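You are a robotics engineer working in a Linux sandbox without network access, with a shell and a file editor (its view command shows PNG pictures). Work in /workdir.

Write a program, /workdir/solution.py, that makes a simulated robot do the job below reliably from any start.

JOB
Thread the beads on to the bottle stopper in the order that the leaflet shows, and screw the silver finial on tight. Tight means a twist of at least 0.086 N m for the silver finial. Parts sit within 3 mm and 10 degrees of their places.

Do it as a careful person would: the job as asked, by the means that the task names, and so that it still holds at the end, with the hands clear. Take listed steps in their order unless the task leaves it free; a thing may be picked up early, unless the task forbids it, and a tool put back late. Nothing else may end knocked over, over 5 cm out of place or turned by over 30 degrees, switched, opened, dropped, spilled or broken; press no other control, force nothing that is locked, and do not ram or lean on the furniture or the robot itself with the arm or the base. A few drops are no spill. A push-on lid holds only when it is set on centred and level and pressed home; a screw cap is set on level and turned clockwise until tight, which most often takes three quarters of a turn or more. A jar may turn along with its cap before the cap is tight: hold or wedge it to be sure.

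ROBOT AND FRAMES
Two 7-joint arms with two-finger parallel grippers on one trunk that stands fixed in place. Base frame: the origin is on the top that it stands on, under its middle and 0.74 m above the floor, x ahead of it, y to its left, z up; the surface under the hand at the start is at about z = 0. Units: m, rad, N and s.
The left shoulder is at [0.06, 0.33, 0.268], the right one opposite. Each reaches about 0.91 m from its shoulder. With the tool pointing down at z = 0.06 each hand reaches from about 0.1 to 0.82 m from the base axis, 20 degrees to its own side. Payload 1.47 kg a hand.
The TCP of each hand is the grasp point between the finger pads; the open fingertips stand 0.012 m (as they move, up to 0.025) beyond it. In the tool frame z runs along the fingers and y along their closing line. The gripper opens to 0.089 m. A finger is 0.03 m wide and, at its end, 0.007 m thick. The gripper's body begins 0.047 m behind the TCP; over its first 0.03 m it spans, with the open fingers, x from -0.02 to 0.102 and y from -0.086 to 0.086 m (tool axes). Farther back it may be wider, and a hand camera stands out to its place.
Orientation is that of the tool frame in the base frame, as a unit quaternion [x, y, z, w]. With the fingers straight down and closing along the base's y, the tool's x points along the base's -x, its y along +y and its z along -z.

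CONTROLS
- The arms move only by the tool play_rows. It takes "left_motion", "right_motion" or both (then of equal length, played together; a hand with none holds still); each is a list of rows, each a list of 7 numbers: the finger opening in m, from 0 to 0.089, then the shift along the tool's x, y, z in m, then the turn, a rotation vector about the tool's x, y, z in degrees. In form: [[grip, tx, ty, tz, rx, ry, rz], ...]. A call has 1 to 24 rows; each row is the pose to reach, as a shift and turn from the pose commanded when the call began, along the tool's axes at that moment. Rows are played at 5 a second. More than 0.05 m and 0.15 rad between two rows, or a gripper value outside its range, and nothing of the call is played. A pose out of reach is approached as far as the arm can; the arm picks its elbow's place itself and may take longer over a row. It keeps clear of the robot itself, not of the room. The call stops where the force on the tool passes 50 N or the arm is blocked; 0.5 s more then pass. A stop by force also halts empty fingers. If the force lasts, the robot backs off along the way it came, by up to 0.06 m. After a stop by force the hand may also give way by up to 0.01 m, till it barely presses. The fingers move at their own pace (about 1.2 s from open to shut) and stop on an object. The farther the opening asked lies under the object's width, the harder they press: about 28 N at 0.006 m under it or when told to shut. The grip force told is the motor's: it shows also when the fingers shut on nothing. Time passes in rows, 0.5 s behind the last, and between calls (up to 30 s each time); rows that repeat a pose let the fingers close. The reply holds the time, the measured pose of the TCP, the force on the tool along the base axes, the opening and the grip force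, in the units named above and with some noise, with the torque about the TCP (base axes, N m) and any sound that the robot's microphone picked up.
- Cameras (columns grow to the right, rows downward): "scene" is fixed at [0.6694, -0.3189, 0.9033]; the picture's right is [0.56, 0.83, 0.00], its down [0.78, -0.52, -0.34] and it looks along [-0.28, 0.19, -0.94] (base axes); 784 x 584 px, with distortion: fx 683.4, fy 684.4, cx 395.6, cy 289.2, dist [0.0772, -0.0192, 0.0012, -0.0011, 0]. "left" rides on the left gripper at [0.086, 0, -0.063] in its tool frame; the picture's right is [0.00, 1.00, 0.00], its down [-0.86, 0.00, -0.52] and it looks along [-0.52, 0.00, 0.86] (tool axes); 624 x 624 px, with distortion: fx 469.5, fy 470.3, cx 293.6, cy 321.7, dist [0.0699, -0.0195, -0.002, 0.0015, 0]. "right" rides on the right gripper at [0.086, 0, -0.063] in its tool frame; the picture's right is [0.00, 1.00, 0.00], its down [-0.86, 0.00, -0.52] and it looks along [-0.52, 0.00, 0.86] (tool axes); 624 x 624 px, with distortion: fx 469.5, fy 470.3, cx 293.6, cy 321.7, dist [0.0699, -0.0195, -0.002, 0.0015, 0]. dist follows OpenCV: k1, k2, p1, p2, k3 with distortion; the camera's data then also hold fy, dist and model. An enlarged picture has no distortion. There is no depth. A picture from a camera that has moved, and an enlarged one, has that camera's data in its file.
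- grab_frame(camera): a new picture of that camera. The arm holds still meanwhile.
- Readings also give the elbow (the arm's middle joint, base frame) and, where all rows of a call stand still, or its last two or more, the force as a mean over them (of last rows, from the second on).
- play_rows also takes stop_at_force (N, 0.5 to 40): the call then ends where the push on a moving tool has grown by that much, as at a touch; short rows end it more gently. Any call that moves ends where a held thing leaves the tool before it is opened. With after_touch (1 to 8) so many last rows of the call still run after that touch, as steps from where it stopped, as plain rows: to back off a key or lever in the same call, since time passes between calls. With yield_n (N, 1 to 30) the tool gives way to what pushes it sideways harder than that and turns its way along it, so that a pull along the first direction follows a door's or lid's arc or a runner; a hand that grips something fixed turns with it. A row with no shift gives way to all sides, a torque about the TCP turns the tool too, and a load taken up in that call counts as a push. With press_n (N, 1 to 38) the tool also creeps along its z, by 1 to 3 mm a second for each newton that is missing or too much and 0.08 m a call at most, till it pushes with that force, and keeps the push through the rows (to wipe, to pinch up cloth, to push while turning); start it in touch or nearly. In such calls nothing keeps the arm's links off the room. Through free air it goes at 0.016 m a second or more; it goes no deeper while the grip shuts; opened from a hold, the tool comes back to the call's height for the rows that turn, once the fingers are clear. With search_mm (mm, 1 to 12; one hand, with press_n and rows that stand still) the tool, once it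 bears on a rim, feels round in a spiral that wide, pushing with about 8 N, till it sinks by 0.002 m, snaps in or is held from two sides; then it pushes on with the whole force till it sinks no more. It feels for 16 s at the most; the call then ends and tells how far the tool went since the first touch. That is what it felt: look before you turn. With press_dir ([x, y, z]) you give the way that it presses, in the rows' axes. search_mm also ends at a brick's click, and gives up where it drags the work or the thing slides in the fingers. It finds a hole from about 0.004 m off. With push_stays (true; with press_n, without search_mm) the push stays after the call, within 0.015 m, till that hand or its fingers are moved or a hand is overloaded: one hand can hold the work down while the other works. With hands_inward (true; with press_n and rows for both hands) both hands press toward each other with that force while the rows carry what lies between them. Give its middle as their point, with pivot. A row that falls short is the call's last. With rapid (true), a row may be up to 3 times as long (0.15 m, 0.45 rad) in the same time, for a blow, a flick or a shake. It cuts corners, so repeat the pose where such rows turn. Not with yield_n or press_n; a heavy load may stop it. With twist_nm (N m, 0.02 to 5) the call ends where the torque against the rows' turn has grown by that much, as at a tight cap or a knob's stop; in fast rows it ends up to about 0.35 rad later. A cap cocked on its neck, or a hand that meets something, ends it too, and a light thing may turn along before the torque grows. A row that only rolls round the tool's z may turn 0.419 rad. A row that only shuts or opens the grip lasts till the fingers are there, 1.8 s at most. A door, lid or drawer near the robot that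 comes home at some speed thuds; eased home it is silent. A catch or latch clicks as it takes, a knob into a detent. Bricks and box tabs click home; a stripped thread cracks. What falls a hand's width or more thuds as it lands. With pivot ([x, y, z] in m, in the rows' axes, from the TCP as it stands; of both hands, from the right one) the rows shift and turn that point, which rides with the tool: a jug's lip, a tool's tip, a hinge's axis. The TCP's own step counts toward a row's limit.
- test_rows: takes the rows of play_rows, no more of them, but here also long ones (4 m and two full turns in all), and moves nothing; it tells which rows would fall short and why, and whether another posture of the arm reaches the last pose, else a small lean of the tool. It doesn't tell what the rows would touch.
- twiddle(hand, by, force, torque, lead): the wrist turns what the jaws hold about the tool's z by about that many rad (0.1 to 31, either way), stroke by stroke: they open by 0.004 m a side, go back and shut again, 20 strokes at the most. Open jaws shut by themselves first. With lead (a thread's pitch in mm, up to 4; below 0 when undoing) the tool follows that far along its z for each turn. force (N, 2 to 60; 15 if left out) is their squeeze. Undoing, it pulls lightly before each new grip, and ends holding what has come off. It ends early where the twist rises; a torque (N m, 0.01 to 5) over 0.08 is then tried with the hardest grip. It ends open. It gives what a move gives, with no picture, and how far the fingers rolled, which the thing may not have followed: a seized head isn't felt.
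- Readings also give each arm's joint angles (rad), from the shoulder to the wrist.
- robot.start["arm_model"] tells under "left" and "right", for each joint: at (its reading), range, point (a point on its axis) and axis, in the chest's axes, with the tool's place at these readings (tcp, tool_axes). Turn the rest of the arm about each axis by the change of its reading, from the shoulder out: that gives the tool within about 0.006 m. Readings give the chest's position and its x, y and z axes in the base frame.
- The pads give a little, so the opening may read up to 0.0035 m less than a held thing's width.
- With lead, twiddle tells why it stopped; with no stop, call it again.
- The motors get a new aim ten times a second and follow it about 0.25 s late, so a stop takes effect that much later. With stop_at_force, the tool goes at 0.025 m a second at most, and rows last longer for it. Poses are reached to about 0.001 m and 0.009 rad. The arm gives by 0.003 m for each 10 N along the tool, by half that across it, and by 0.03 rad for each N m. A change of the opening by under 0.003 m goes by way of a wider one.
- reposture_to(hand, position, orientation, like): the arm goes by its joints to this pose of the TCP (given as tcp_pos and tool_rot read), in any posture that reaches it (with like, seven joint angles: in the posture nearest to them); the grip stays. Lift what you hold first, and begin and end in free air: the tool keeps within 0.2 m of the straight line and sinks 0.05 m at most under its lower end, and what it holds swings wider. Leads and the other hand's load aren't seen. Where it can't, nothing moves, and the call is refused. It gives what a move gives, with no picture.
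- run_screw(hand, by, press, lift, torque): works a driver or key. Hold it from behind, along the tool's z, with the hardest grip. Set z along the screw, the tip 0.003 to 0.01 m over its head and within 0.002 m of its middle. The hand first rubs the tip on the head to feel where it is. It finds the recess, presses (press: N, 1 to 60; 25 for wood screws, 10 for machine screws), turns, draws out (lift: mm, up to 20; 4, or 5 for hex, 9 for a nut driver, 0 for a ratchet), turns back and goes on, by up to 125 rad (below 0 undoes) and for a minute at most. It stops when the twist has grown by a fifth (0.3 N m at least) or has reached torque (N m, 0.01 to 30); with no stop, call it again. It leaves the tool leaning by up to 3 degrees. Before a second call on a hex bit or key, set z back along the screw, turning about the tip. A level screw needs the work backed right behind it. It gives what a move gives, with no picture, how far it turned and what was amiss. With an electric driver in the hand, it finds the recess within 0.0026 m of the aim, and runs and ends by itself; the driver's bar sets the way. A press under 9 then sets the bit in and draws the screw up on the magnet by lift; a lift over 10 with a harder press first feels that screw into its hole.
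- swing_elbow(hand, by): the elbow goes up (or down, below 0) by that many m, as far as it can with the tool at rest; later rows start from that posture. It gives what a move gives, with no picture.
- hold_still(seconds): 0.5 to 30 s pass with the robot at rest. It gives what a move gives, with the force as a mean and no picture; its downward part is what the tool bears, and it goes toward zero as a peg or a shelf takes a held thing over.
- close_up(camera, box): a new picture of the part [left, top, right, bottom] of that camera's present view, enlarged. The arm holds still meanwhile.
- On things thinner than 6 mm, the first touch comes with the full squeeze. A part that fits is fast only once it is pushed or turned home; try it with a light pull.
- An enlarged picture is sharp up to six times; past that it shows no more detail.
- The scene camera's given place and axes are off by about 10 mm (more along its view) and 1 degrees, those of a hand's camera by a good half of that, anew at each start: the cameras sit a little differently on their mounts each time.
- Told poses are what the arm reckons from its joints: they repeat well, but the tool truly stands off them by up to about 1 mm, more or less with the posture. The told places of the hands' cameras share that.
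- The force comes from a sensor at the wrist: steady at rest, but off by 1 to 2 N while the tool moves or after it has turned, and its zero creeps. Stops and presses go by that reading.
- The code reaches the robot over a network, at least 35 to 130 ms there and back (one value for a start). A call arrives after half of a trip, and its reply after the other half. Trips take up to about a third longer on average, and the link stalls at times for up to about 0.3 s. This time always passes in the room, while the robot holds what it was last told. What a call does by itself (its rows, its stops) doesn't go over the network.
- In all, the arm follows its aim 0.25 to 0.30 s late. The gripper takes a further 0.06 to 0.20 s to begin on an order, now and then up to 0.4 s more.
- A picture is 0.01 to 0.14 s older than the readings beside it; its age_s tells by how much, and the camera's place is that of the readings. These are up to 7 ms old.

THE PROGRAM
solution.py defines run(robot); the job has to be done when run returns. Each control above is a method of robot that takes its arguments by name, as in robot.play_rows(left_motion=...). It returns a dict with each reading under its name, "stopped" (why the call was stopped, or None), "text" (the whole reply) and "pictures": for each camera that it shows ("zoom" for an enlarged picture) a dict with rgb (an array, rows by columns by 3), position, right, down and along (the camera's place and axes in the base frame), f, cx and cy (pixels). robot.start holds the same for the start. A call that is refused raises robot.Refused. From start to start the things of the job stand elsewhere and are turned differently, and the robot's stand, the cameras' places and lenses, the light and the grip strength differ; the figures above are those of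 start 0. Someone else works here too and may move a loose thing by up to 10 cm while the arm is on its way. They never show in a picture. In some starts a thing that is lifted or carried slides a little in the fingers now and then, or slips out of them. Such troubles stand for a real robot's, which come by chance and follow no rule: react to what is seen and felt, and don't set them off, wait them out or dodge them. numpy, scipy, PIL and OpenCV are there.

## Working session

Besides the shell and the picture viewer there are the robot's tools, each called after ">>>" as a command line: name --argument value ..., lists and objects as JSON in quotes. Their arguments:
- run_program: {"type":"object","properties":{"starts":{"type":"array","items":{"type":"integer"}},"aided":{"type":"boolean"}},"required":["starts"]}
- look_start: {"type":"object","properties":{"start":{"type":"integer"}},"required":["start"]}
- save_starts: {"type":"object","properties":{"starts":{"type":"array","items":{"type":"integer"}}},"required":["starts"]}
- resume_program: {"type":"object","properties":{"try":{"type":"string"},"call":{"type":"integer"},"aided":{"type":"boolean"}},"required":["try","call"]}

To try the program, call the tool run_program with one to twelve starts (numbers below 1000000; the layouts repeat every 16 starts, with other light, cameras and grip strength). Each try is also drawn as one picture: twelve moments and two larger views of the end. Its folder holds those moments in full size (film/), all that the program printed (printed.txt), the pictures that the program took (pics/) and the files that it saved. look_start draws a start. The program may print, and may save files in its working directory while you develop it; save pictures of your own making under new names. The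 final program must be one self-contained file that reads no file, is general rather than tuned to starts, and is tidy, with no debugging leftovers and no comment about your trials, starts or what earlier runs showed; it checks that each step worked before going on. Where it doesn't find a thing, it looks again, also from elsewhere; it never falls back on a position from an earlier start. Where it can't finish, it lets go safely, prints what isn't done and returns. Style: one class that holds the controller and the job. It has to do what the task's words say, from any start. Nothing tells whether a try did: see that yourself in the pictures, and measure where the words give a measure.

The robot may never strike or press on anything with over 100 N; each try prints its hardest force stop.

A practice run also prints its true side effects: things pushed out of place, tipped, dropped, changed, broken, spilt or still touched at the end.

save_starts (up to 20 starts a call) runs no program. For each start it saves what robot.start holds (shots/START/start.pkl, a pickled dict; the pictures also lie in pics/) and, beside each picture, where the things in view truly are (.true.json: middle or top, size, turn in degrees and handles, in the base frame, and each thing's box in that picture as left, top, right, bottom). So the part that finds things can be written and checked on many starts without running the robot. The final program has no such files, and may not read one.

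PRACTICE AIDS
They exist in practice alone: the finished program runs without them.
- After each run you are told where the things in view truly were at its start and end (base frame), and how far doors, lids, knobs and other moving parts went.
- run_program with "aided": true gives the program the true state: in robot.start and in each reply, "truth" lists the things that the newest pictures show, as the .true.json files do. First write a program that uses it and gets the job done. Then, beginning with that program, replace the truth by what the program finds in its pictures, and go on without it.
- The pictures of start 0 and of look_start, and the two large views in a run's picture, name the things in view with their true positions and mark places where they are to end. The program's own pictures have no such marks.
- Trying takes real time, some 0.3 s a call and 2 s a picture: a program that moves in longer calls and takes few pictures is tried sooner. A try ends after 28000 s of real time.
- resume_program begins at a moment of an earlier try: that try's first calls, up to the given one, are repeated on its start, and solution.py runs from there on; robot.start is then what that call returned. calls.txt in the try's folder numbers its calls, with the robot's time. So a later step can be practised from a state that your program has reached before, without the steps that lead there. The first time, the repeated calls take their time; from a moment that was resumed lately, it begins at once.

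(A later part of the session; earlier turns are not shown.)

```bash
cd /workdir; python3 -c "
import json,pickle
import numpy as np
for s in range(32):
    th={}
    for c in ['scene','left','right']:
        for t in json.load(open(f'shots/{s}/pics/000_{c}.true.json'))['things']:
            th[(t['name'],tuple(t['centre']))]=t
    for k,t in th.items():
        if t['tilt'] : print(s,t)
for s in range(16,32):
    th={}
    for c in ['scene','left','right']:
        for t in json.load(open(f'shots/{s}/pics/000_{c}.true.json'))['things']:
            th[(t['name'],tuple(t['centre']))]=t
    d=pickle.load(open(f'shots/{s}/start.pkl','rb'))
    print(s,'L',d['left_tcp_pos'],'R',d['right_tcp_pos'],'cam',d['pictures']['scene']['position'], d['pictures']['left']['f'],d['pictures']['left']['rgb'].shape)
    if s<20: print('   ', '; '.join(f\"{k[0].split()[0]}{'' if 'bead ' not in k[0] else 'B'} {k[1][0]:.3f},{k[1][1]:.3f},{k[1][2]:.3f}\"+(f\" y{t['yaw']:.0f}\" if k[0] in('stopper leaflet','bead board') else '')+(' TILT' if t['tilt'] else '') for k,t in sorted(th.items())))
"
```

```text
1 {'name': 'teal faceted bead', 'centre': [0.543, 0.153, 0.013], 'size': [0.026, 0.026, 0.022], 'yaw': -90.0, 'tilt': 90, 'foot_top_z': [-0.002, 0.028], 'box': [523, 304, 554, 330]}
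4 {'name': 'pink drum bead', 'centre': [0.318, 0.001, 0.013], 'size': [0.027, 0.027, 0.015], 'yaw': -62.0, 'tilt': 34, 'foot_top_z': [-0.004, 0.029], 'box': [506, 108, 546, 147]}
4 {'name': 'silver finial', 'centre': [0.271, 0.048, 0.013], 'size': [0.025, 0.025, 0.026], 'yaw': -54.0, 'tilt': 106, 'foot_top_z': [-0.006, 0.031], 'box': [583, 35, 625, 80]}
5 {'name': 'pink drum bead', 'centre': [0.4, -0.228, 0.012], 'size': [0.027, 0.027, 0.015], 'yaw': 9.0, 'tilt': 30, 'foot_top_z': [-0.002, 0.027], 'box': [188, 190, 221, 224]}
7 {'name': 'teal faceted bead', 'centre': [0.574, 0.176, 0.011], 'size': [0.026, 0.026, 0.022], 'yaw': 55.0, 'tilt': 180, 'foot_top_z': [0.0, 0.022]}
7 {'name': 'silver finial', 'centre': [0.58, 0.092, 0.012], 'size': [0.025, 0.025, 0.026], 'yaw': 108.0, 'tilt': 90, 'foot_top_z': [-0.002, 0.027]}
14 {'name': 'pink drum bead', 'centre': [0.535, -0.179, 0.012], 'size': [0.027, 0.027, 0.015], 'yaw': 91.0, 'tilt': 25, 'foot_top_z': [-0.001, 0.024], 'box': [331, 338, 355, 360]}
15 {'name': 'gold spacer bead', 'centre': [0.532, -0.08, 0.009], 'size': [0.021, 0.021, 0.01], 'yaw': 120.0, 'tilt': 37, 'foot_top_z': [-0.004, 0.022], 'box': [335, 323, 356, 339]}
17 {'name': 'teal faceted bead', 'centre': [0.543, 0.153, 0.013], 'size': [0.026, 0.026, 0.022], 'yaw': -90.0, 'tilt': 90, 'foot_top_z': [-0.002, 0.028], 'box': [508, 222, 541, 250]}
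20 {'name': 'pink drum bead', 'centre': [0.318, 0.001, 0.013], 'size': [0.027, 0.027, 0.015], 'yaw': -62.0, 'tilt': 34, 'foot_top_z': [-0.004, 0.029]}
20 {'name': 'silver finial', 'centre': [0.271, 0.048, 0.013], 'size': [0.025, 0.025, 0.026], 'yaw': -54.0, 'tilt': 106, 'foot_top_z': [-0.006, 0.031]}
21 {'name': 'pink drum bead', 'centre': [0.4, -0.228, 0.012], 'size': [0.027, 0.027, 0.015], 'yaw': 9.0, 'tilt': 30, 'foot_top_z': [-0.002, 0.027], 'box': [229, 188, 260, 221]}
23 {'name': 'teal faceted bead', 'centre': [0.574, 0.176, 0.011], 'size': [0.026, 0.026, 0.022], 'yaw': 55.0, 'tilt': 180, 'foot_top_z': [0.0, 0.022]}
23 {'name': 'silver finial', 'centre': [0.58, 0.092, 0.012], 'size': [0.025, 0.025, 0.026], 'yaw': 108.0, 'tilt': 90, 'foot_top_z': [-0.002, 0.027]}
30 {'name': 'pink drum bead', 'centre': [0.535, -0.179, 0.012], 'size': [0.027, 0.027, 0.015], 'yaw': 91.0, 'tilt': 25, 'foot_top_z': [-0.001, 0.024], 'box': [326, 339, 351, 361]}
31 {'name': 'gold spacer bead', 'centre': [0.532, -0.08, 0.009], 'size': [0.021, 0.021, 0.01], 'yaw': 120.0, 'tilt': 37, 'foot_top_z': [-0.004, 0.022], 'box': [320, 297, 340, 312]}
16 L [0.4621, 0.0243, 0.3338] R [0.4337, -0.3301, 0.3571] cam [ 0.6537 -0.3136  0.9203] 469.5 (624, 624, 3)
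    beadB 0.425,-0.060,0.029 y90; bottle 0.395,-0.060,0.085; gold 0.331,-0.097,0.013; gold 0.392,-0.324,0.005; pink 0.523,-0.081,0.016; purple 0.475,-0.205,0.019; red 0.475,0.085,0.019; silver 0.472,-0.050,0.021; stopper 0.181,-0.004,0.133 y87; teal 0.351,0.074,0.019; white 0.396,-0.235,0.019
17 L [0.3155, 0.2322, 0.3833] R [0.4565, -0.0761, 0.3947] cam [1.0541 0.8662 0.8341] 469.5 (624, 624, 3)
    beadB 0.425,0.090,0.029 y90; bottle 0.395,0.090,0.085; gold 0.395,-0.025,0.013; gold 0.579,0.116,0.005; pink 0.506,0.096,0.016; purple 0.475,-0.055,0.019; red 0.475,0.235,0.019; silver 0.408,0.155,0.021; stopper 0.198,-0.032,0.133 y90; teal 0.543,0.153,0.013 TILT; white 0.345,0.163,0.019
18 L [0.3716, 0.1217, 0.3627] R [0.3633, -0.1466, 0.3254] cam [ 0.7202 -0.0678  0.9696] 469.5 (624, 624, 3)
    beadB 0.425,-0.010,0.029 y90; bottle 0.395,-0.010,0.085; gold 0.439,0.005,0.013; gold 0.566,-0.027,0.005; pink 0.566,0.116,0.008; purple 0.475,-0.155,0.019; red 0.475,0.135,0.019; silver 0.329,0.053,0.021; stopper 0.184,0.020,0.133 y90; teal 0.523,-0.139,0.019; white 0.363,-0.075,0.019
19 L [0.3543, 0.1664, 0.3399] R [0.365, -0.1416, 0.3095] cam [0.6904 0.5233 0.8227] 469.5 (624, 624, 3)
    beadB 0.425,-0.010,0.029 y90; bottle 0.395,-0.010,0.085; gold 0.505,0.041,0.013; gold 0.556,0.094,0.005; pink 0.424,-0.140,0.016; purple 0.475,-0.155,0.019; red 0.475,0.135,0.019; silver 0.469,0.255,0.013; stopper 0.171,0.045,0.133 y88; teal 0.479,-0.020,0.019; white 0.346,-0.136,0.019
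20 L [0.3763, 0.1091, 0.353] R [0.4052, -0.2241, 0.3095] cam [ 0.7094 -0.0734  0.9876] 469.5 (624, 624, 3)
21 L [0.3799, 0.0944, 0.3948] R [0.3433, -0.1881, 0.3801] cam [ 0.7321 -0.2254  0.9317] 469.5 (624, 624, 3)
22 L [0.3502, 0.1749, 0.3847] R [0.3735, -0.1177, 0.3682] cam [0.7363 0.0648 0.972 ] 469.5 (624, 624, 3)
23 L [0.3846, 0.0739, 0.38] R [0.4338, -0.3296, 0.3571] cam [0.6784 0.2388 0.9846] 469.5 (624, 624, 3)
24 L [0.3765, 0.1084, 0.3742] R [0.3992, -0.2337, 0.3149] cam [ 0.7408 -0.0209  0.9241] 469.5 (624, 624, 3)
25 L [0.3435, 0.1885, 0.3531] R [0.3707, -0.1291, 0.3827] cam [0.6906 0.1063 0.9261] 469.5 (624, 624, 3)
26 L [0.3669, 0.1375, 0.3091] R [0.4042, -0.2256, 0.2869] cam [ 0.8879 -0.0145  1.3092] 469.5 (624, 624, 3)
27 L [0.4337, 0.1618, 0.286] R [0.3385, -0.1974, 0.34] cam [ 0.7061 -0.1765  0.9403] 469.5 (624, 624, 3)
28 L [0.3807, 0.2634, 0.3115] R [0.3812, -0.0895, 0.3387] cam [0.8509 0.0316 0.952 ] 469.5 (624, 624, 3)
29 L [0.3609, 0.2904, 0.3429] R [0.3885, -0.0526, 0.3002] cam [ 0.7535 -0.1043  0.9851] 469.5 (624, 624, 3)
30 L [0.3742, 0.1152, 0.3352] R [0.3142, -0.2332, 0.3917] cam [ 0.7427 -0.0343  0.907 ] 469.5 (624, 624, 3)
31 L [0.355, 0.1647, 0.3619] R [0.3714, -0.1245, 0.3921] cam [0.7318 0.0285 0.9845] 469.5 (624, 624, 3)
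```

>>> look_start --start 4

```text
clock: 0.0
left_tcp_pos: [0.3838, 0.0768, 0.303]
left_tool_rot: [0.001, 1.0, -0.001, 0.001]
left_wrist_force: [0.0, 0.0, 0.0]
left_moment: [0.0, 0.0, 0.0]
left_finger_gap: 0.0888
left_gripper_force: 0.0
left_joint angles: [0.815, -0.236, -0.136, 2.07, -0.033, 1.302, -2.45]
left_elbow: [0.0529, 0.3481, 0.565]
right_tcp_pos: [0.3418, -0.1911, 0.3749]
right_tool_rot: [0.0, 1.0, 0.0, 0.0]
right_wrist_force: [0.0, 0.0, 0.0]
right_moment: [0.0, 0.0, 0.0]
right_finger_gap: 0.0888
right_gripper_force: 0.1
right_joint angles: [1.107, -0.614, -0.433, 2.105, -0.244, 1.606, -2.405]
right_elbow: [0.021, -0.4559, 0.535]
chest position: [-0.0001, 0.0002, 0.268]
chest axes: [[1.0, -0.0002, 0.0], [0.0002, 1.0, 0.0], [0.0, 0.0, 1.0]]
pictures: runs/003_start4/pics/000_scene.png, runs/003_start4/pics/000_right.png, runs/003_start4/pics/000_left.png
```

View /workdir/runs/003_start4/pics/000_left.png

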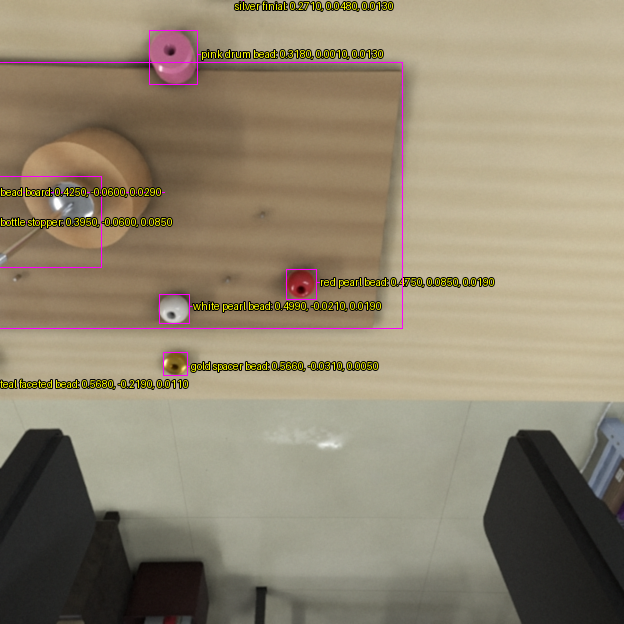

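View /workdir/runs/003_start4/pics/000_right.png

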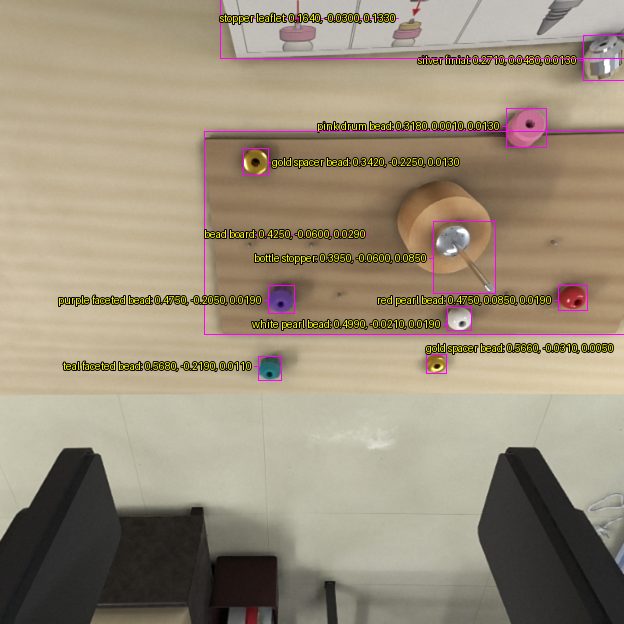

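```bash
mkdir -p /workdir/dev && cd /workdir && cat > dev/lib.py <<'EOF'
import time, pickle, json
import numpy as np, cv2
from scipy.spatial.transform import Rotation as Rot
np.set_printoptions(precision=4, suppress=True, linewidth=160)
DOWN = np.array([[-1.,0,0],[0,1,0],[0,0,-1]])
def rz(a): return Rot.from_euler('z', a, degrees=True).as_matrix()
def tool(yaw=0, pitch=0, roll=0):
    return rz(yaw) @ DOWN @ Rot.from_euler('y', pitch, degrees=True).as_matrix() @ Rot.from_euler('x', roll, degrees=True).as_matrix()
class R:
    def __init__(s, robot):
        s.r = robot; s.last = robot.start; s.grip = {'left':0.089,'right':0.089}; s.n=0; s.log=[]
    def pose(s, h):
        return np.array(s.last[h+'_tcp_pos']), Rot.from_quat(s.last[h+'_tool_rot']).as_matrix()
    def call(s, name, **k):
        t=time.time()
        out = getattr(s.r, name)(**k)
        if 'left_tcp_pos' in out: s.last = out
        s.dt=time.time()-t
        return out
    def move(s, h, p, Rm=None, grip=None, step=0.04, astep=0.14, hold=0, **k):
        if grip is not None: s.grip[h]=grip
        while True:
            p0, R0 = s.pose(h)
            if Rm is None: Rm = R0
            d = R0.T @ (np.array(p)-p0); w = Rot.from_matrix(R0.T@Rm).as_rotvec()
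            n = int(max(1, np.ceil(np.linalg.norm(d)/step), np.ceil(np.linalg.norm(w)/astep)))
            m = min(n, 24-hold)
            rows = [[s.grip[h], *(d*(i+1)/n), *np.degrees(w*(i+1)/n)] for i in range(m)]
            rows += [rows[-1]]*hold
            out = s.call('play_rows', **{h+'_motion':[[float(x) for x in r] for r in rows]}, **k)
            if m==n or out['stopped']: 
                if out['stopped']: print('STOPPED', out['stopped'])
                return out
    def keep(s, name, out, cam):
        p = out['pictures'][cam]
        d = dict(p); d['read']={k:v for k,v in out.items() if k not in('pictures','text')}
        pickle.dump(d, open(name+'.pkl','wb'))
        return p
    def grab(s, cam, name):
        return s.keep(name, s.call('grab_frame', camera=cam), cam)
    def zoom(s, cam, box, name):
        return s.keep(name, s.call('close_up', camera=cam, box=[float(b) for b in box]), 'zoom')
def project(p, X):
    d = np.atleast_2d(X)-p['position']
    x = d@p['right']/(d@p['along']); y = d@p['down']/(d@p['along'])
    if 'dist' in p:
        k1,k2,p1,p2,k3 = p['dist']; r2=x*x+y*y; g=1+k1*r2+k2*r2**2+k3*r2**3
        x,y = x*g+2*p1*x*y+p2*(r2+2*x*x), y*g+p1*(r2+2*y*y)+2*p2*x*y
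    return np.stack([p['cx']+p['f']*x, p['cy']+p.get('fy',p['f'])*y],-1)
EOF
cat > dev/e1.py <<'EOF'
def run(robot):
    import os
    print(os.getcwd(), os.listdir('.'))
    r = R(robot)
    print(robot.start['truth'])
    T = {}
    for t in robot.start['truth'] if isinstance(robot.start['truth'], list) else robot.start['truth']['things']:
        T[t['name']] = np.array(t['centre'])
    out = r.move('right', [0.3,-0.42,0.3], tool(0))
    print(out['text']); print(out.keys(), out['pictures'].keys(), r.dt)
    for name in ['silver finial','teal faceted bead','red pearl bead','pink drum bead']:
        c = T[name]
        r.move('left', [c[0],c[1],0.22], tool(0))
        p0,_=r.pose('left')
        yaw = 180 if c[0]<0.4 else 0
        if name=='silver finial':
            p = r.grab('left', 'a_'+name[:4]); print(r.dt)
        uv = project(r.grab('left','b'), c)[0]
        z = r.zoom('left', [uv[0]-52,uv[1]-52,uv[0]+52,uv[1]+52], 'z_'+name[:4]); print(r.dt)
        print({k:(v if k!='rgb' else v.shape) for k,v in z.items()})
    c = T['bottle stopper']
    r.move('left', [c[0],c[1],0.22], tool(0))
    r.move('left', [c[0],c[1],0.18], tool(0))
    p=r.grab('left','rod')
    uv = project(p, [c[0],c[1],0.158])[0]
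    r.zoom('left', [uv[0]-52,uv[1]-52,uv[0]+52,uv[1]+52], 'z_rod')
    r.move('left', [c[0]+0.05,c[1]+0.3,0.25], tool(0))
    r.move('right', [c[0],c[1]-0.06,0.20], tool(90,0))
    out=r.move('right', [c[0],c[1]-0.06,0.14], tool(90,-40))
    print(out['text'])
    p=r.grab('right','rod2')
    uv = project(p, [c[0],c[1],0.15])[0]
    r.zoom('right', [uv[0]-52,uv[1]-52,uv[0]+52,uv[1]+52], 'z_rod2')
    p=r.grab('scene','sc')
    uv = project(p, [0.18,0,0.13])[0]
    r.zoom('scene', [200,0,560,240], 'z_leaf')
EOF
cat dev/lib.py dev/e1.py > solution.py; python3 -c "
exec(open('dev/lib.py').read())
print(tool(90,-40)); print(tool(90,40))"
```

```text
[[-0.     -1.      0.    ]
 [-0.766   0.      0.6428]
 [-0.6428  0.     -0.766 ]]
[[-0.     -1.     -0.    ]
 [-0.766   0.     -0.6428]
 [ 0.6428  0.     -0.766 ]]
```

>>> run_program --starts '[0]' --aided true

```text
start 0: the program ran to its end; ended at 23 s after 25 calls; force stops 0; side effects: none; picture: runs/004_start0/film.png
truly, at the start (base frame, m): gold spacer bead middle [0.392, -0.325, 0.005], turned 166.0 degrees; teal faceted bead middle [0.351, 0.074, 0.019], turned -80.0 degrees; white pearl bead middle [0.396, -0.235, 0.019], turned 55.0 degrees; pink drum bead middle [0.523, -0.081, 0.016], turned -9.0 degrees; gold spacer bead middle [0.331, -0.097, 0.013], turned 28.0 degrees; silver finial middle [0.472, -0.05, 0.021], turned 58.0 degrees; bottle stopper middle [0.395, -0.06, 0.085], turned 90.0 degrees; stopper leaflet middle [0.181, -0.005, 0.133], turned 87.0 degrees; bead board middle [0.425, -0.06, 0.029], turned 90.0 degrees; red pearl bead middle [0.475, 0.085, 0.019], turned 90.0 degrees; purple faceted bead middle [0.475, -0.205, 0.019], turned 90.0 degrees
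truly, at the end (base frame, m): gold spacer bead middle [0.392, -0.325, 0.005], turned 166.0 degrees; teal faceted bead middle [0.351, 0.074, 0.019], turned -80.0 degrees; white pearl bead middle [0.396, -0.235, 0.019], turned 55.0 degrees; pink drum bead middle [0.523, -0.081, 0.016], turned -9.0 degrees; gold spacer bead middle [0.331, -0.097, 0.013], turned 28.0 degrees; silver finial middle [0.472, -0.05, 0.021], turned 58.0 degrees; bottle stopper middle [0.395, -0.06, 0.085], turned 90.0 degrees; bead board middle [0.425, -0.06, 0.029], turned 90.0 degrees; purple faceted bead middle [0.475, -0.205, 0.019], turned 90.0 degrees; stopper leaflet middle [0.181, -0.005, 0.133], turned 87.0 degrees; red pearl bead middle [0.475, 0.085, 0.019], turned 90.0 degrees
_pos', 'left_tool_rot', 'left_wrist_force', 'left_moment', 'left_finger_gap', 'left_gripper_force', 'left_joint angles', 'left_elbow', 'right_tcp_pos', 'right_tool_rot', 'right_wrist_force', 'right_moment', 'right_finger_gap', 'right_gripper_force', 'right_joint angles', 'right_elbow', "right joints allow a turn about the tool's z of", 'chest position', 'chest axes', 'truth', 'pictures']) dict_keys([]) 1.6295428276062012
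1.8295097351074219
0.9467177391052246
{'position': array([ 0.3856, -0.051 ,  0.2834]), 'right': array([ 0.0006,  1.    , -0.0001]), 'down': array([ 0.8569, -0.0005,  0.5156]), 'along': array([ 0.5156, -0.0003, -0.8569]), 'f': 2823.9, 'cx': 300.3, 'cy': 952.2, 'age_s': 0.032, 'rgb': (624, 624, 3)}
0.8941552639007568
{'position': array([0.2652, 0.073 , 0.2841]), 'right': array([ 0.0007,  1.    , -0.0002]), 'down': array([ 0.8569, -0.0004,  0.5156]), 'along': array([ 0.5156, -0.0005, -0.8569]), 'f': 2823.9, 'cx': 300.3, 'cy': 967.7, 'age_s': 0.025, 'rgb': (624, 624, 3)}
0.9138984680175781
{'position': array([0.3877, 0.0854, 0.2832]), 'right': array([0.0005, 1.    , 0.    ]), 'down': array([ 0.8568, -0.0005,  0.5156]), 'along': array([ 0.5156, -0.0002, -0.8568]), 'f': 2823.9, 'cx': 315.6, 'cy': 949.3, 'age_s': 0.041, 'rgb': (624, 624, 3)}
0.8888318538665771
{'position': array([ 0.4386, -0.0812,  0.2828]), 'right': array([-0.0036,  1.    , -0.0009]), 'down': array([0.8564, 0.0036, 0.5163]), 'along': array([ 0.5163,  0.0012, -0.8564]), 'f': 2823.9, 'cx': 310.1, 'cy': 990.7, 'age_s': 0.024, 'rgb': (624, 624, 3)}
clock: 22.1
left_tcp_pos: [0.4451, 0.2398, 0.2506]
left_tool_rot: [0.001, 1.0, 0.002, 0.0]
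left_wrist_force: [-0.1, 0.0, 0.1]
left_moment: [0.01, -0.01, 0.0]
left_finger_gap: 0.0887
left_gripper_force: 0.0
left_joint angles: [0.548, -0.272, -0.288, 2.246, -0.087, 1.161, -2.838]
left_elbow: [0.0422, 0.3589, 0.5642]
right_tcp_pos: [0.3914, -0.1235, 0.2012]
right_tool_rot: [-0.699, 0.715, 0.006, 0.003]
right_wrist_force: [-0.7, 1.0, 0.3]
right_moment: [-0.16, -0.11, 0.01]
right_finger_gap: 0.0887
right_gripper_force: 0.0
right_joint angles: [2.719, -2.028, -0.75, 2.213, -1.499, 2.47, -3.063]
right_elbow: [0.3301, -0.412, 0.1731]
right hand out of reach, approached as far as the arm can: row 1 (row 1: joint 2, 7 at its end (1 is at the shoulder); short by 0.009 m and 0.105 rad)
right joints allow a turn about the tool's z of: [6.109, 0.0]
chest position: [0.0001, 0.0001, 0.2679]
chest axes: [[1.0, 0.0, 0.0], [0.0, 1.0, 0.0], [0.0, 0.0, 1.0]]
```

```bash
cd /workdir; ls -R runs/004_start0; cat runs/004_start0/printed.txt | cut -c1-400; cat runs/004_start0/calls.txt | cut -c1-200
```

```text
runs/004_start0:
a_silv.pkl
b.pkl
calls.txt
film
film.png
pics
printed.txt
rod.pkl
rod2.pkl
sc.pkl
solution.py
z_leaf.pkl
z_pink.pkl
z_red .pkl
z_rod.pkl
z_rod2.pkl
z_silv.pkl
z_teal.pkl

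runs/004_start0/film:
00_0s.png
01_0s.png
02_6s.png
03_6s.png
04_11s.png
05_11s.png
06_18s.png
07_18s.png
08_22s.png
09_22s.png
10_23s.png
11_23s.png

runs/004_start0/pics:
000_left.json
000_left.png
000_right.json
000_right.png
000_scene.json
000_scene.png
003_left.json
003_left.png
004_left.json
004_left.png
005_zoom.json
005_zoom.png
008_left.json
008_left.png
009_zoom.json
009_zoom.png
011_left.json
011_left.png
012_zoom.json
012_zoom.png
015_left.json
015_left.png
016_zoom.json
016_zoom.png
019_left.json
019_left.png
020_zoom.json
020_zoom.png
025_right.json
025_right.png
026_zoom.json
026_zoom.png
027_scene.json
027_scene.png
028_zoom.json
028_zoom.png
/workdir/runs/004_start0 ['.link', 'solution.py', 'printed.txt', 'pics']
[{'name': 'gold spacer bead', 'centre': [0.392, -0.325, 0.005], 'size': [0.021, 0.021, 0.01], 'yaw': 166.0, 'tilt': 0, 'foot_top_z': [0.0, 0.01]}, {'name': 'teal faceted bead', 'centre': [0.351, 0.074, 0.019], 'size': [0.026, 0.026, 0.022], 'yaw': -80.0, 'tilt': 0, 'foot_top_z': [0.008, 0.03]}, {'name': 'white pearl bead', 'centre': [0.396, -0.235, 0.019], 'size': [0.023, 0.023, 0.021], 'yaw': 55.
clock: 1.6
left_tcp_pos: [0.3914, 0.0028, 0.3846]
left_tool_rot: [0.001, 1.0, 0.0, 0.0]
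left_wrist_force: [0.0, -0.1, 0.3]
left_moment: [0.02, -0.01, 0.0]
left_finger_gap: 0.0887
left_gripper_force: 0.1
left_joint angles: [0.738, -0.024, 0.04, 1.62, 0.002, 1.546, -2.365]
left_elbow: [0.0918, 0.298, 0.5621]
right_tcp_pos: [0.3001, -0.4205, 0.2998]
right_tool_rot: [0.0, 1.0, 0.001, -0.001]
right_wrist_force: [0.0, 0.1, 0.1]
right_moment: [-0.01, 0.0, 0.0]
right_finger_gap: 0.0887
right_gripper_force: 0.0
right_joint angles: [0.923, -1.225, -0.681, 2.409, -0.654, 1.812, -2.667]
right_elbow: [-0.0719, -0.559, 0.4062]
right joints allow a turn about the tool's z of: [6.283, -1.222]
chest position: [0.0001, 0.0001, 0.2679]
chest axes: [[1.0, 0.0, 0.0], [0.0, 1.0, 0.0], [0.0, 0.0, 1.0]]
dict_keys(['stopped', 'text', 'clock', 'left_tcp_pos', 'left_tool_rot', 'left_wrist_force', 'left_moment', 'left_finger_gap', 'left_gripper_force', 'left_joint angles', 'left_elbow', 'right_tcp_pos', 'right_tool_rot', 'right_wrist_force', 'right_moment', 'right_finger_gap', 'right_gripper_force', 'right_joint angles', 'right_elbow', "right joints allow a turn about the tool's z of", 'chest positio
1.8295097351074219
0.9467177391052246
{'position': array([ 0.3856, -0.051 ,  0.2834]), 'right': array([ 0.0006,  1.    , -0.0001]), 'down': array([ 0.8569, -0.0005,  0.5156]), 'along': array([ 0.5156, -0.0003, -0.8569]), 'f': 2823.9, 'cx': 300.3, 'cy': 952.2, 'age_s': 0.032, 'rgb': (624, 624, 3)}
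0.8941552639007568
{'position': array([0.2652, 0.073 , 0.2841]), 'right': array([ 0.0007,  1.    , -0.0002]), 'down': array([ 0.8569, -0.0004,  0.5156]), 'along': array([ 0.5156, -0.0005, -0.8569]), 'f': 2823.9, 'cx': 300.3, 'cy': 967.7, 'age_s': 0.025, 'rgb': (624, 624, 3)}
0.9138984680175781
{'position': array([0.3877, 0.0854, 0.2832]), 'right': array([0.0005, 1.    , 0.    ]), 'down': array([ 0.8568, -0.0005,  0.5156]), 'along': array([ 0.5156, -0.0002, -0.8568]), 'f': 2823.9, 'cx': 315.6, 'cy': 949.3, 'age_s': 0.041, 'rgb': (624, 624, 3)}
0.8888318538665771
{'position': array([ 0.4386, -0.0812,  0.2828]), 'right': array([-0.0036,  1.    , -0.0009]), 'down': array([0.8564, 0.0036, 0.5163]), 'along': array([ 0.5163,  0.0012, -0.8564]), 'f': 2823.9, 'cx': 310.1, 'cy': 990.7, 'age_s': 0.024, 'rgb': (624, 624, 3)}
clock: 22.1
left_tcp_pos: [0.4451, 0.2398, 0.2506]
left_tool_rot: [0.001, 1.0, 0.002, 0.0]
left_wrist_force: [-0.1, 0.0, 0.1]
left_moment: [0.01, -0.01, 0.0]
left_finger_gap: 0.0887
left_gripper_force: 0.0
left_joint angles: [0.548, -0.272, -0.288, 2.246, -0.087, 1.161, -2.838]
left_elbow: [0.0422, 0.3589, 0.5642]
right_tcp_pos: [0.3914, -0.1235, 0.2012]
right_tool_rot: [-0.699, 0.715, 0.006, 0.003]
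right_wrist_force: [-0.7, 1.0, 0.3]
right_moment: [-0.16, -0.11, 0.01]
right_finger_gap: 0.0887
right_gripper_force: 0.0
right_joint angles: [2.719, -2.028, -0.75, 2.213, -1.499, 2.47, -3.063]
right_elbow: [0.3301, -0.412, 0.1731]
right hand out of reach, approached as far as the arm can: row 1 (row 1: joint 2, 7 at its end (1 is at the shoulder); short by 0.009 m and 0.105 rad)
right joints allow a turn about the tool's z of: [6.109, 0.0]
chest position: [0.0001, 0.0001, 0.2679]
chest axes: [[1.0, 0.0, 0.0], [0.0, 1.0, 0.0], [0.0, 0.0, 1.0]]
1 1.6 s play_rows
2 3.2 s play_rows
3 3.4 s grab_frame
4 3.5 s grab_frame
5 3.6 s close_up
6 6.0 s play_rows
7 6.2 s grab_frame
8 6.3 s close_up
9 8.5 s play_rows
10 8.6 s grab_frame
11 8.8 s close_up
12 11.2 s play_rows
13 11.3 s grab_frame
14 11.4 s close_up
15 13.7 s play_rows
16 15.3 s play_rows
17 15.4 s grab_frame
18 15.6 s close_up
19 18.0 s play_rows
20 21.3 s play_rows
21 22.1 s play_rows
22 22.2 s grab_frame
23 22.3 s close_up
24 22.4 s grab_frame
25 22.6 s close_up
```

View /workdir/runs/004_start0/film.png

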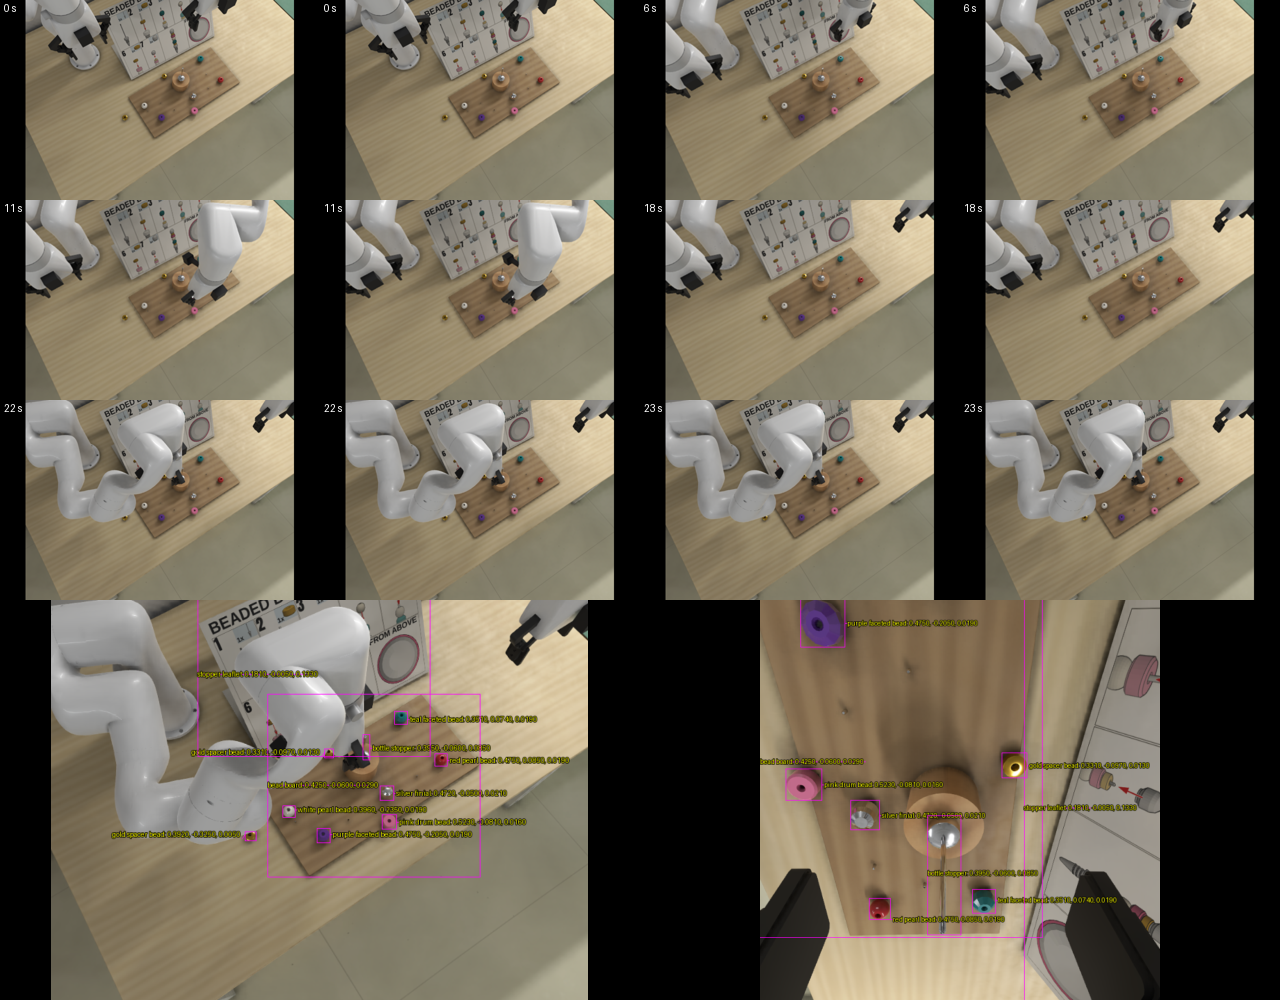

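```bash
cd /workdir; cat > dev/mont.py <<'EOF'
import sys
from PIL import Image, ImageDraw
def mont(files, out, cols=3, size=520):
    rows=(len(files)+cols-1)//cols
    im=Image.new('RGB',(cols*size,rows*size))
    for i,f in enumerate(files):
        a=Image.open(f).convert('RGB'); k=size/max(a.size); a=a.resize((int(a.size[0]*k),int(a.size[1]*k)),Image.LANCZOS)
        ImageDraw.Draw(a).text((3,3),'/'.join(f.split('/')[-3:]),fill=(255,255,0))
        im.paste(a,((i%cols)*size,(i//cols)*size))
    im.save(out)
if __name__=='__main__':
    mont(sys.argv[4:], sys.argv[1], int(sys.argv[2]), int(sys.argv[3]))
EOF
python3 dev/mont.py pics/a.png 3 520 runs/004_start0/pics/{005_zoom,009_zoom,012_zoom,016_zoom,019_left,020_zoom,025_right,026_zoom,028_zoom}.png
```

```text
(no output)
```

View /workdir/pics/a.png

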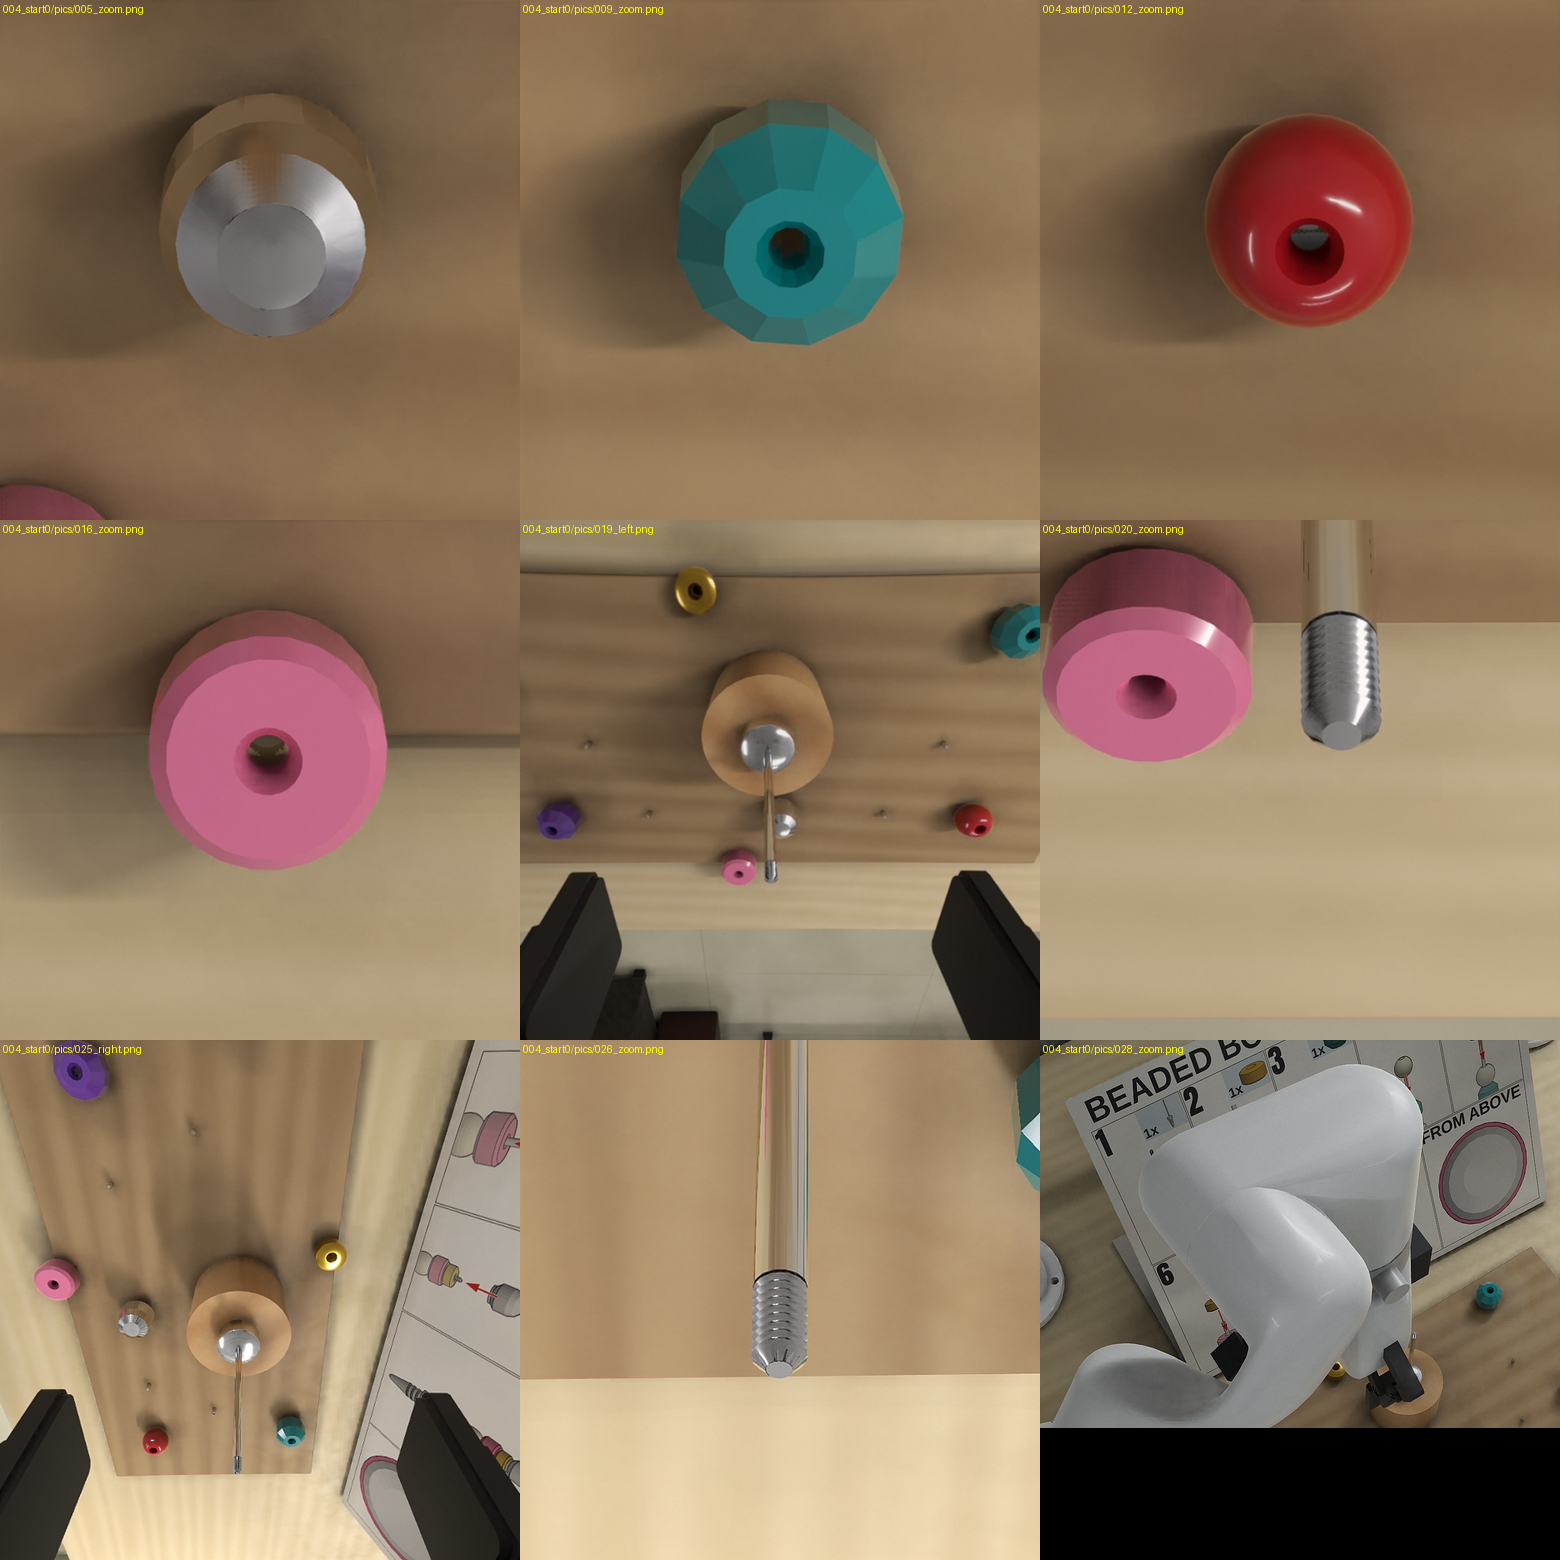

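```bash
cd /workdir; cat > dev/e2.py <<'EOF'
def run(robot):
    r = R(robot)
    T = {}
    def note(out):
        for t in out['truth']:
            k=t['name']
            if k in T and np.linalg.norm(T[k]-t['centre'])>0.01: k+='2'
            T[k] = np.array(t['centre'])
    note(robot.start)
    r.move('right', [0.3,-0.42,0.35], tool(0))
    r.move('left', [0.4,0.3,0.35], tool(0))
    note(r.call('grab_frame',camera='scene'))
    print(T)
    r.move('left', [0.45,0.25,0.3], tool(90))
    out=r.move('left', [0.45,0.2,0.3], tool(180))
    print(out['text'])
    r.move('left', [0.45,0.0,0.3], tool(180))
    r.grab('left','leaf0')
    out=r.move('left', [0.45,0.0,0.3], tool(180,-25))
    print(out['text'])
    r.grab('left','leaf1')
    r.move('left', [0.45,0.0,0.3], tool(180))
    for name in ['silver finial','teal faceted bead','white pearl bead','pink drum bead','gold spacer bead']:
        c = T[name]
        if c[1]<-0.1 and name!='silver finial': continue
        for yaw in ([180,120,240] if name=='silver finial' else [180]):
            if c[0]<0.3 and yaw!=180: 
                yaw=180+(yaw-180)/2
            zz = 0.1 if c[0]>0.5 else 0.2
            cc = c+[0.05*(c[0]<0.3),0,0]
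            r.move('left', [cc[0],cc[1],0.22], tool(yaw))
            out=r.move('left', [cc[0],cc[1],zz], tool(yaw))
            p=r.grab('left', 'a_%s_%d'%(name[:4],yaw))
            uv = project(p, c)[0]; w=470*0.024/((c-p['position'])@p['along'])
            z = r.zoom('left', [uv[0]-w,uv[1]-w,uv[0]+w,uv[1]+w], 'z_%s_%d'%(name[:4],yaw))
            r.move('left', [cc[0],cc[1],0.22], tool(yaw))
    print(out['text'])
EOF
cat dev/lib.py dev/e2.py > solution.py; python3 dev/mont.py pics/a.png 2 700 runs/004_start0/pics/{000_left,003_left}.png shots/0/pics/000_left.png runs/004_start0/pics/027_scene.png
```

```text
(no output)
```

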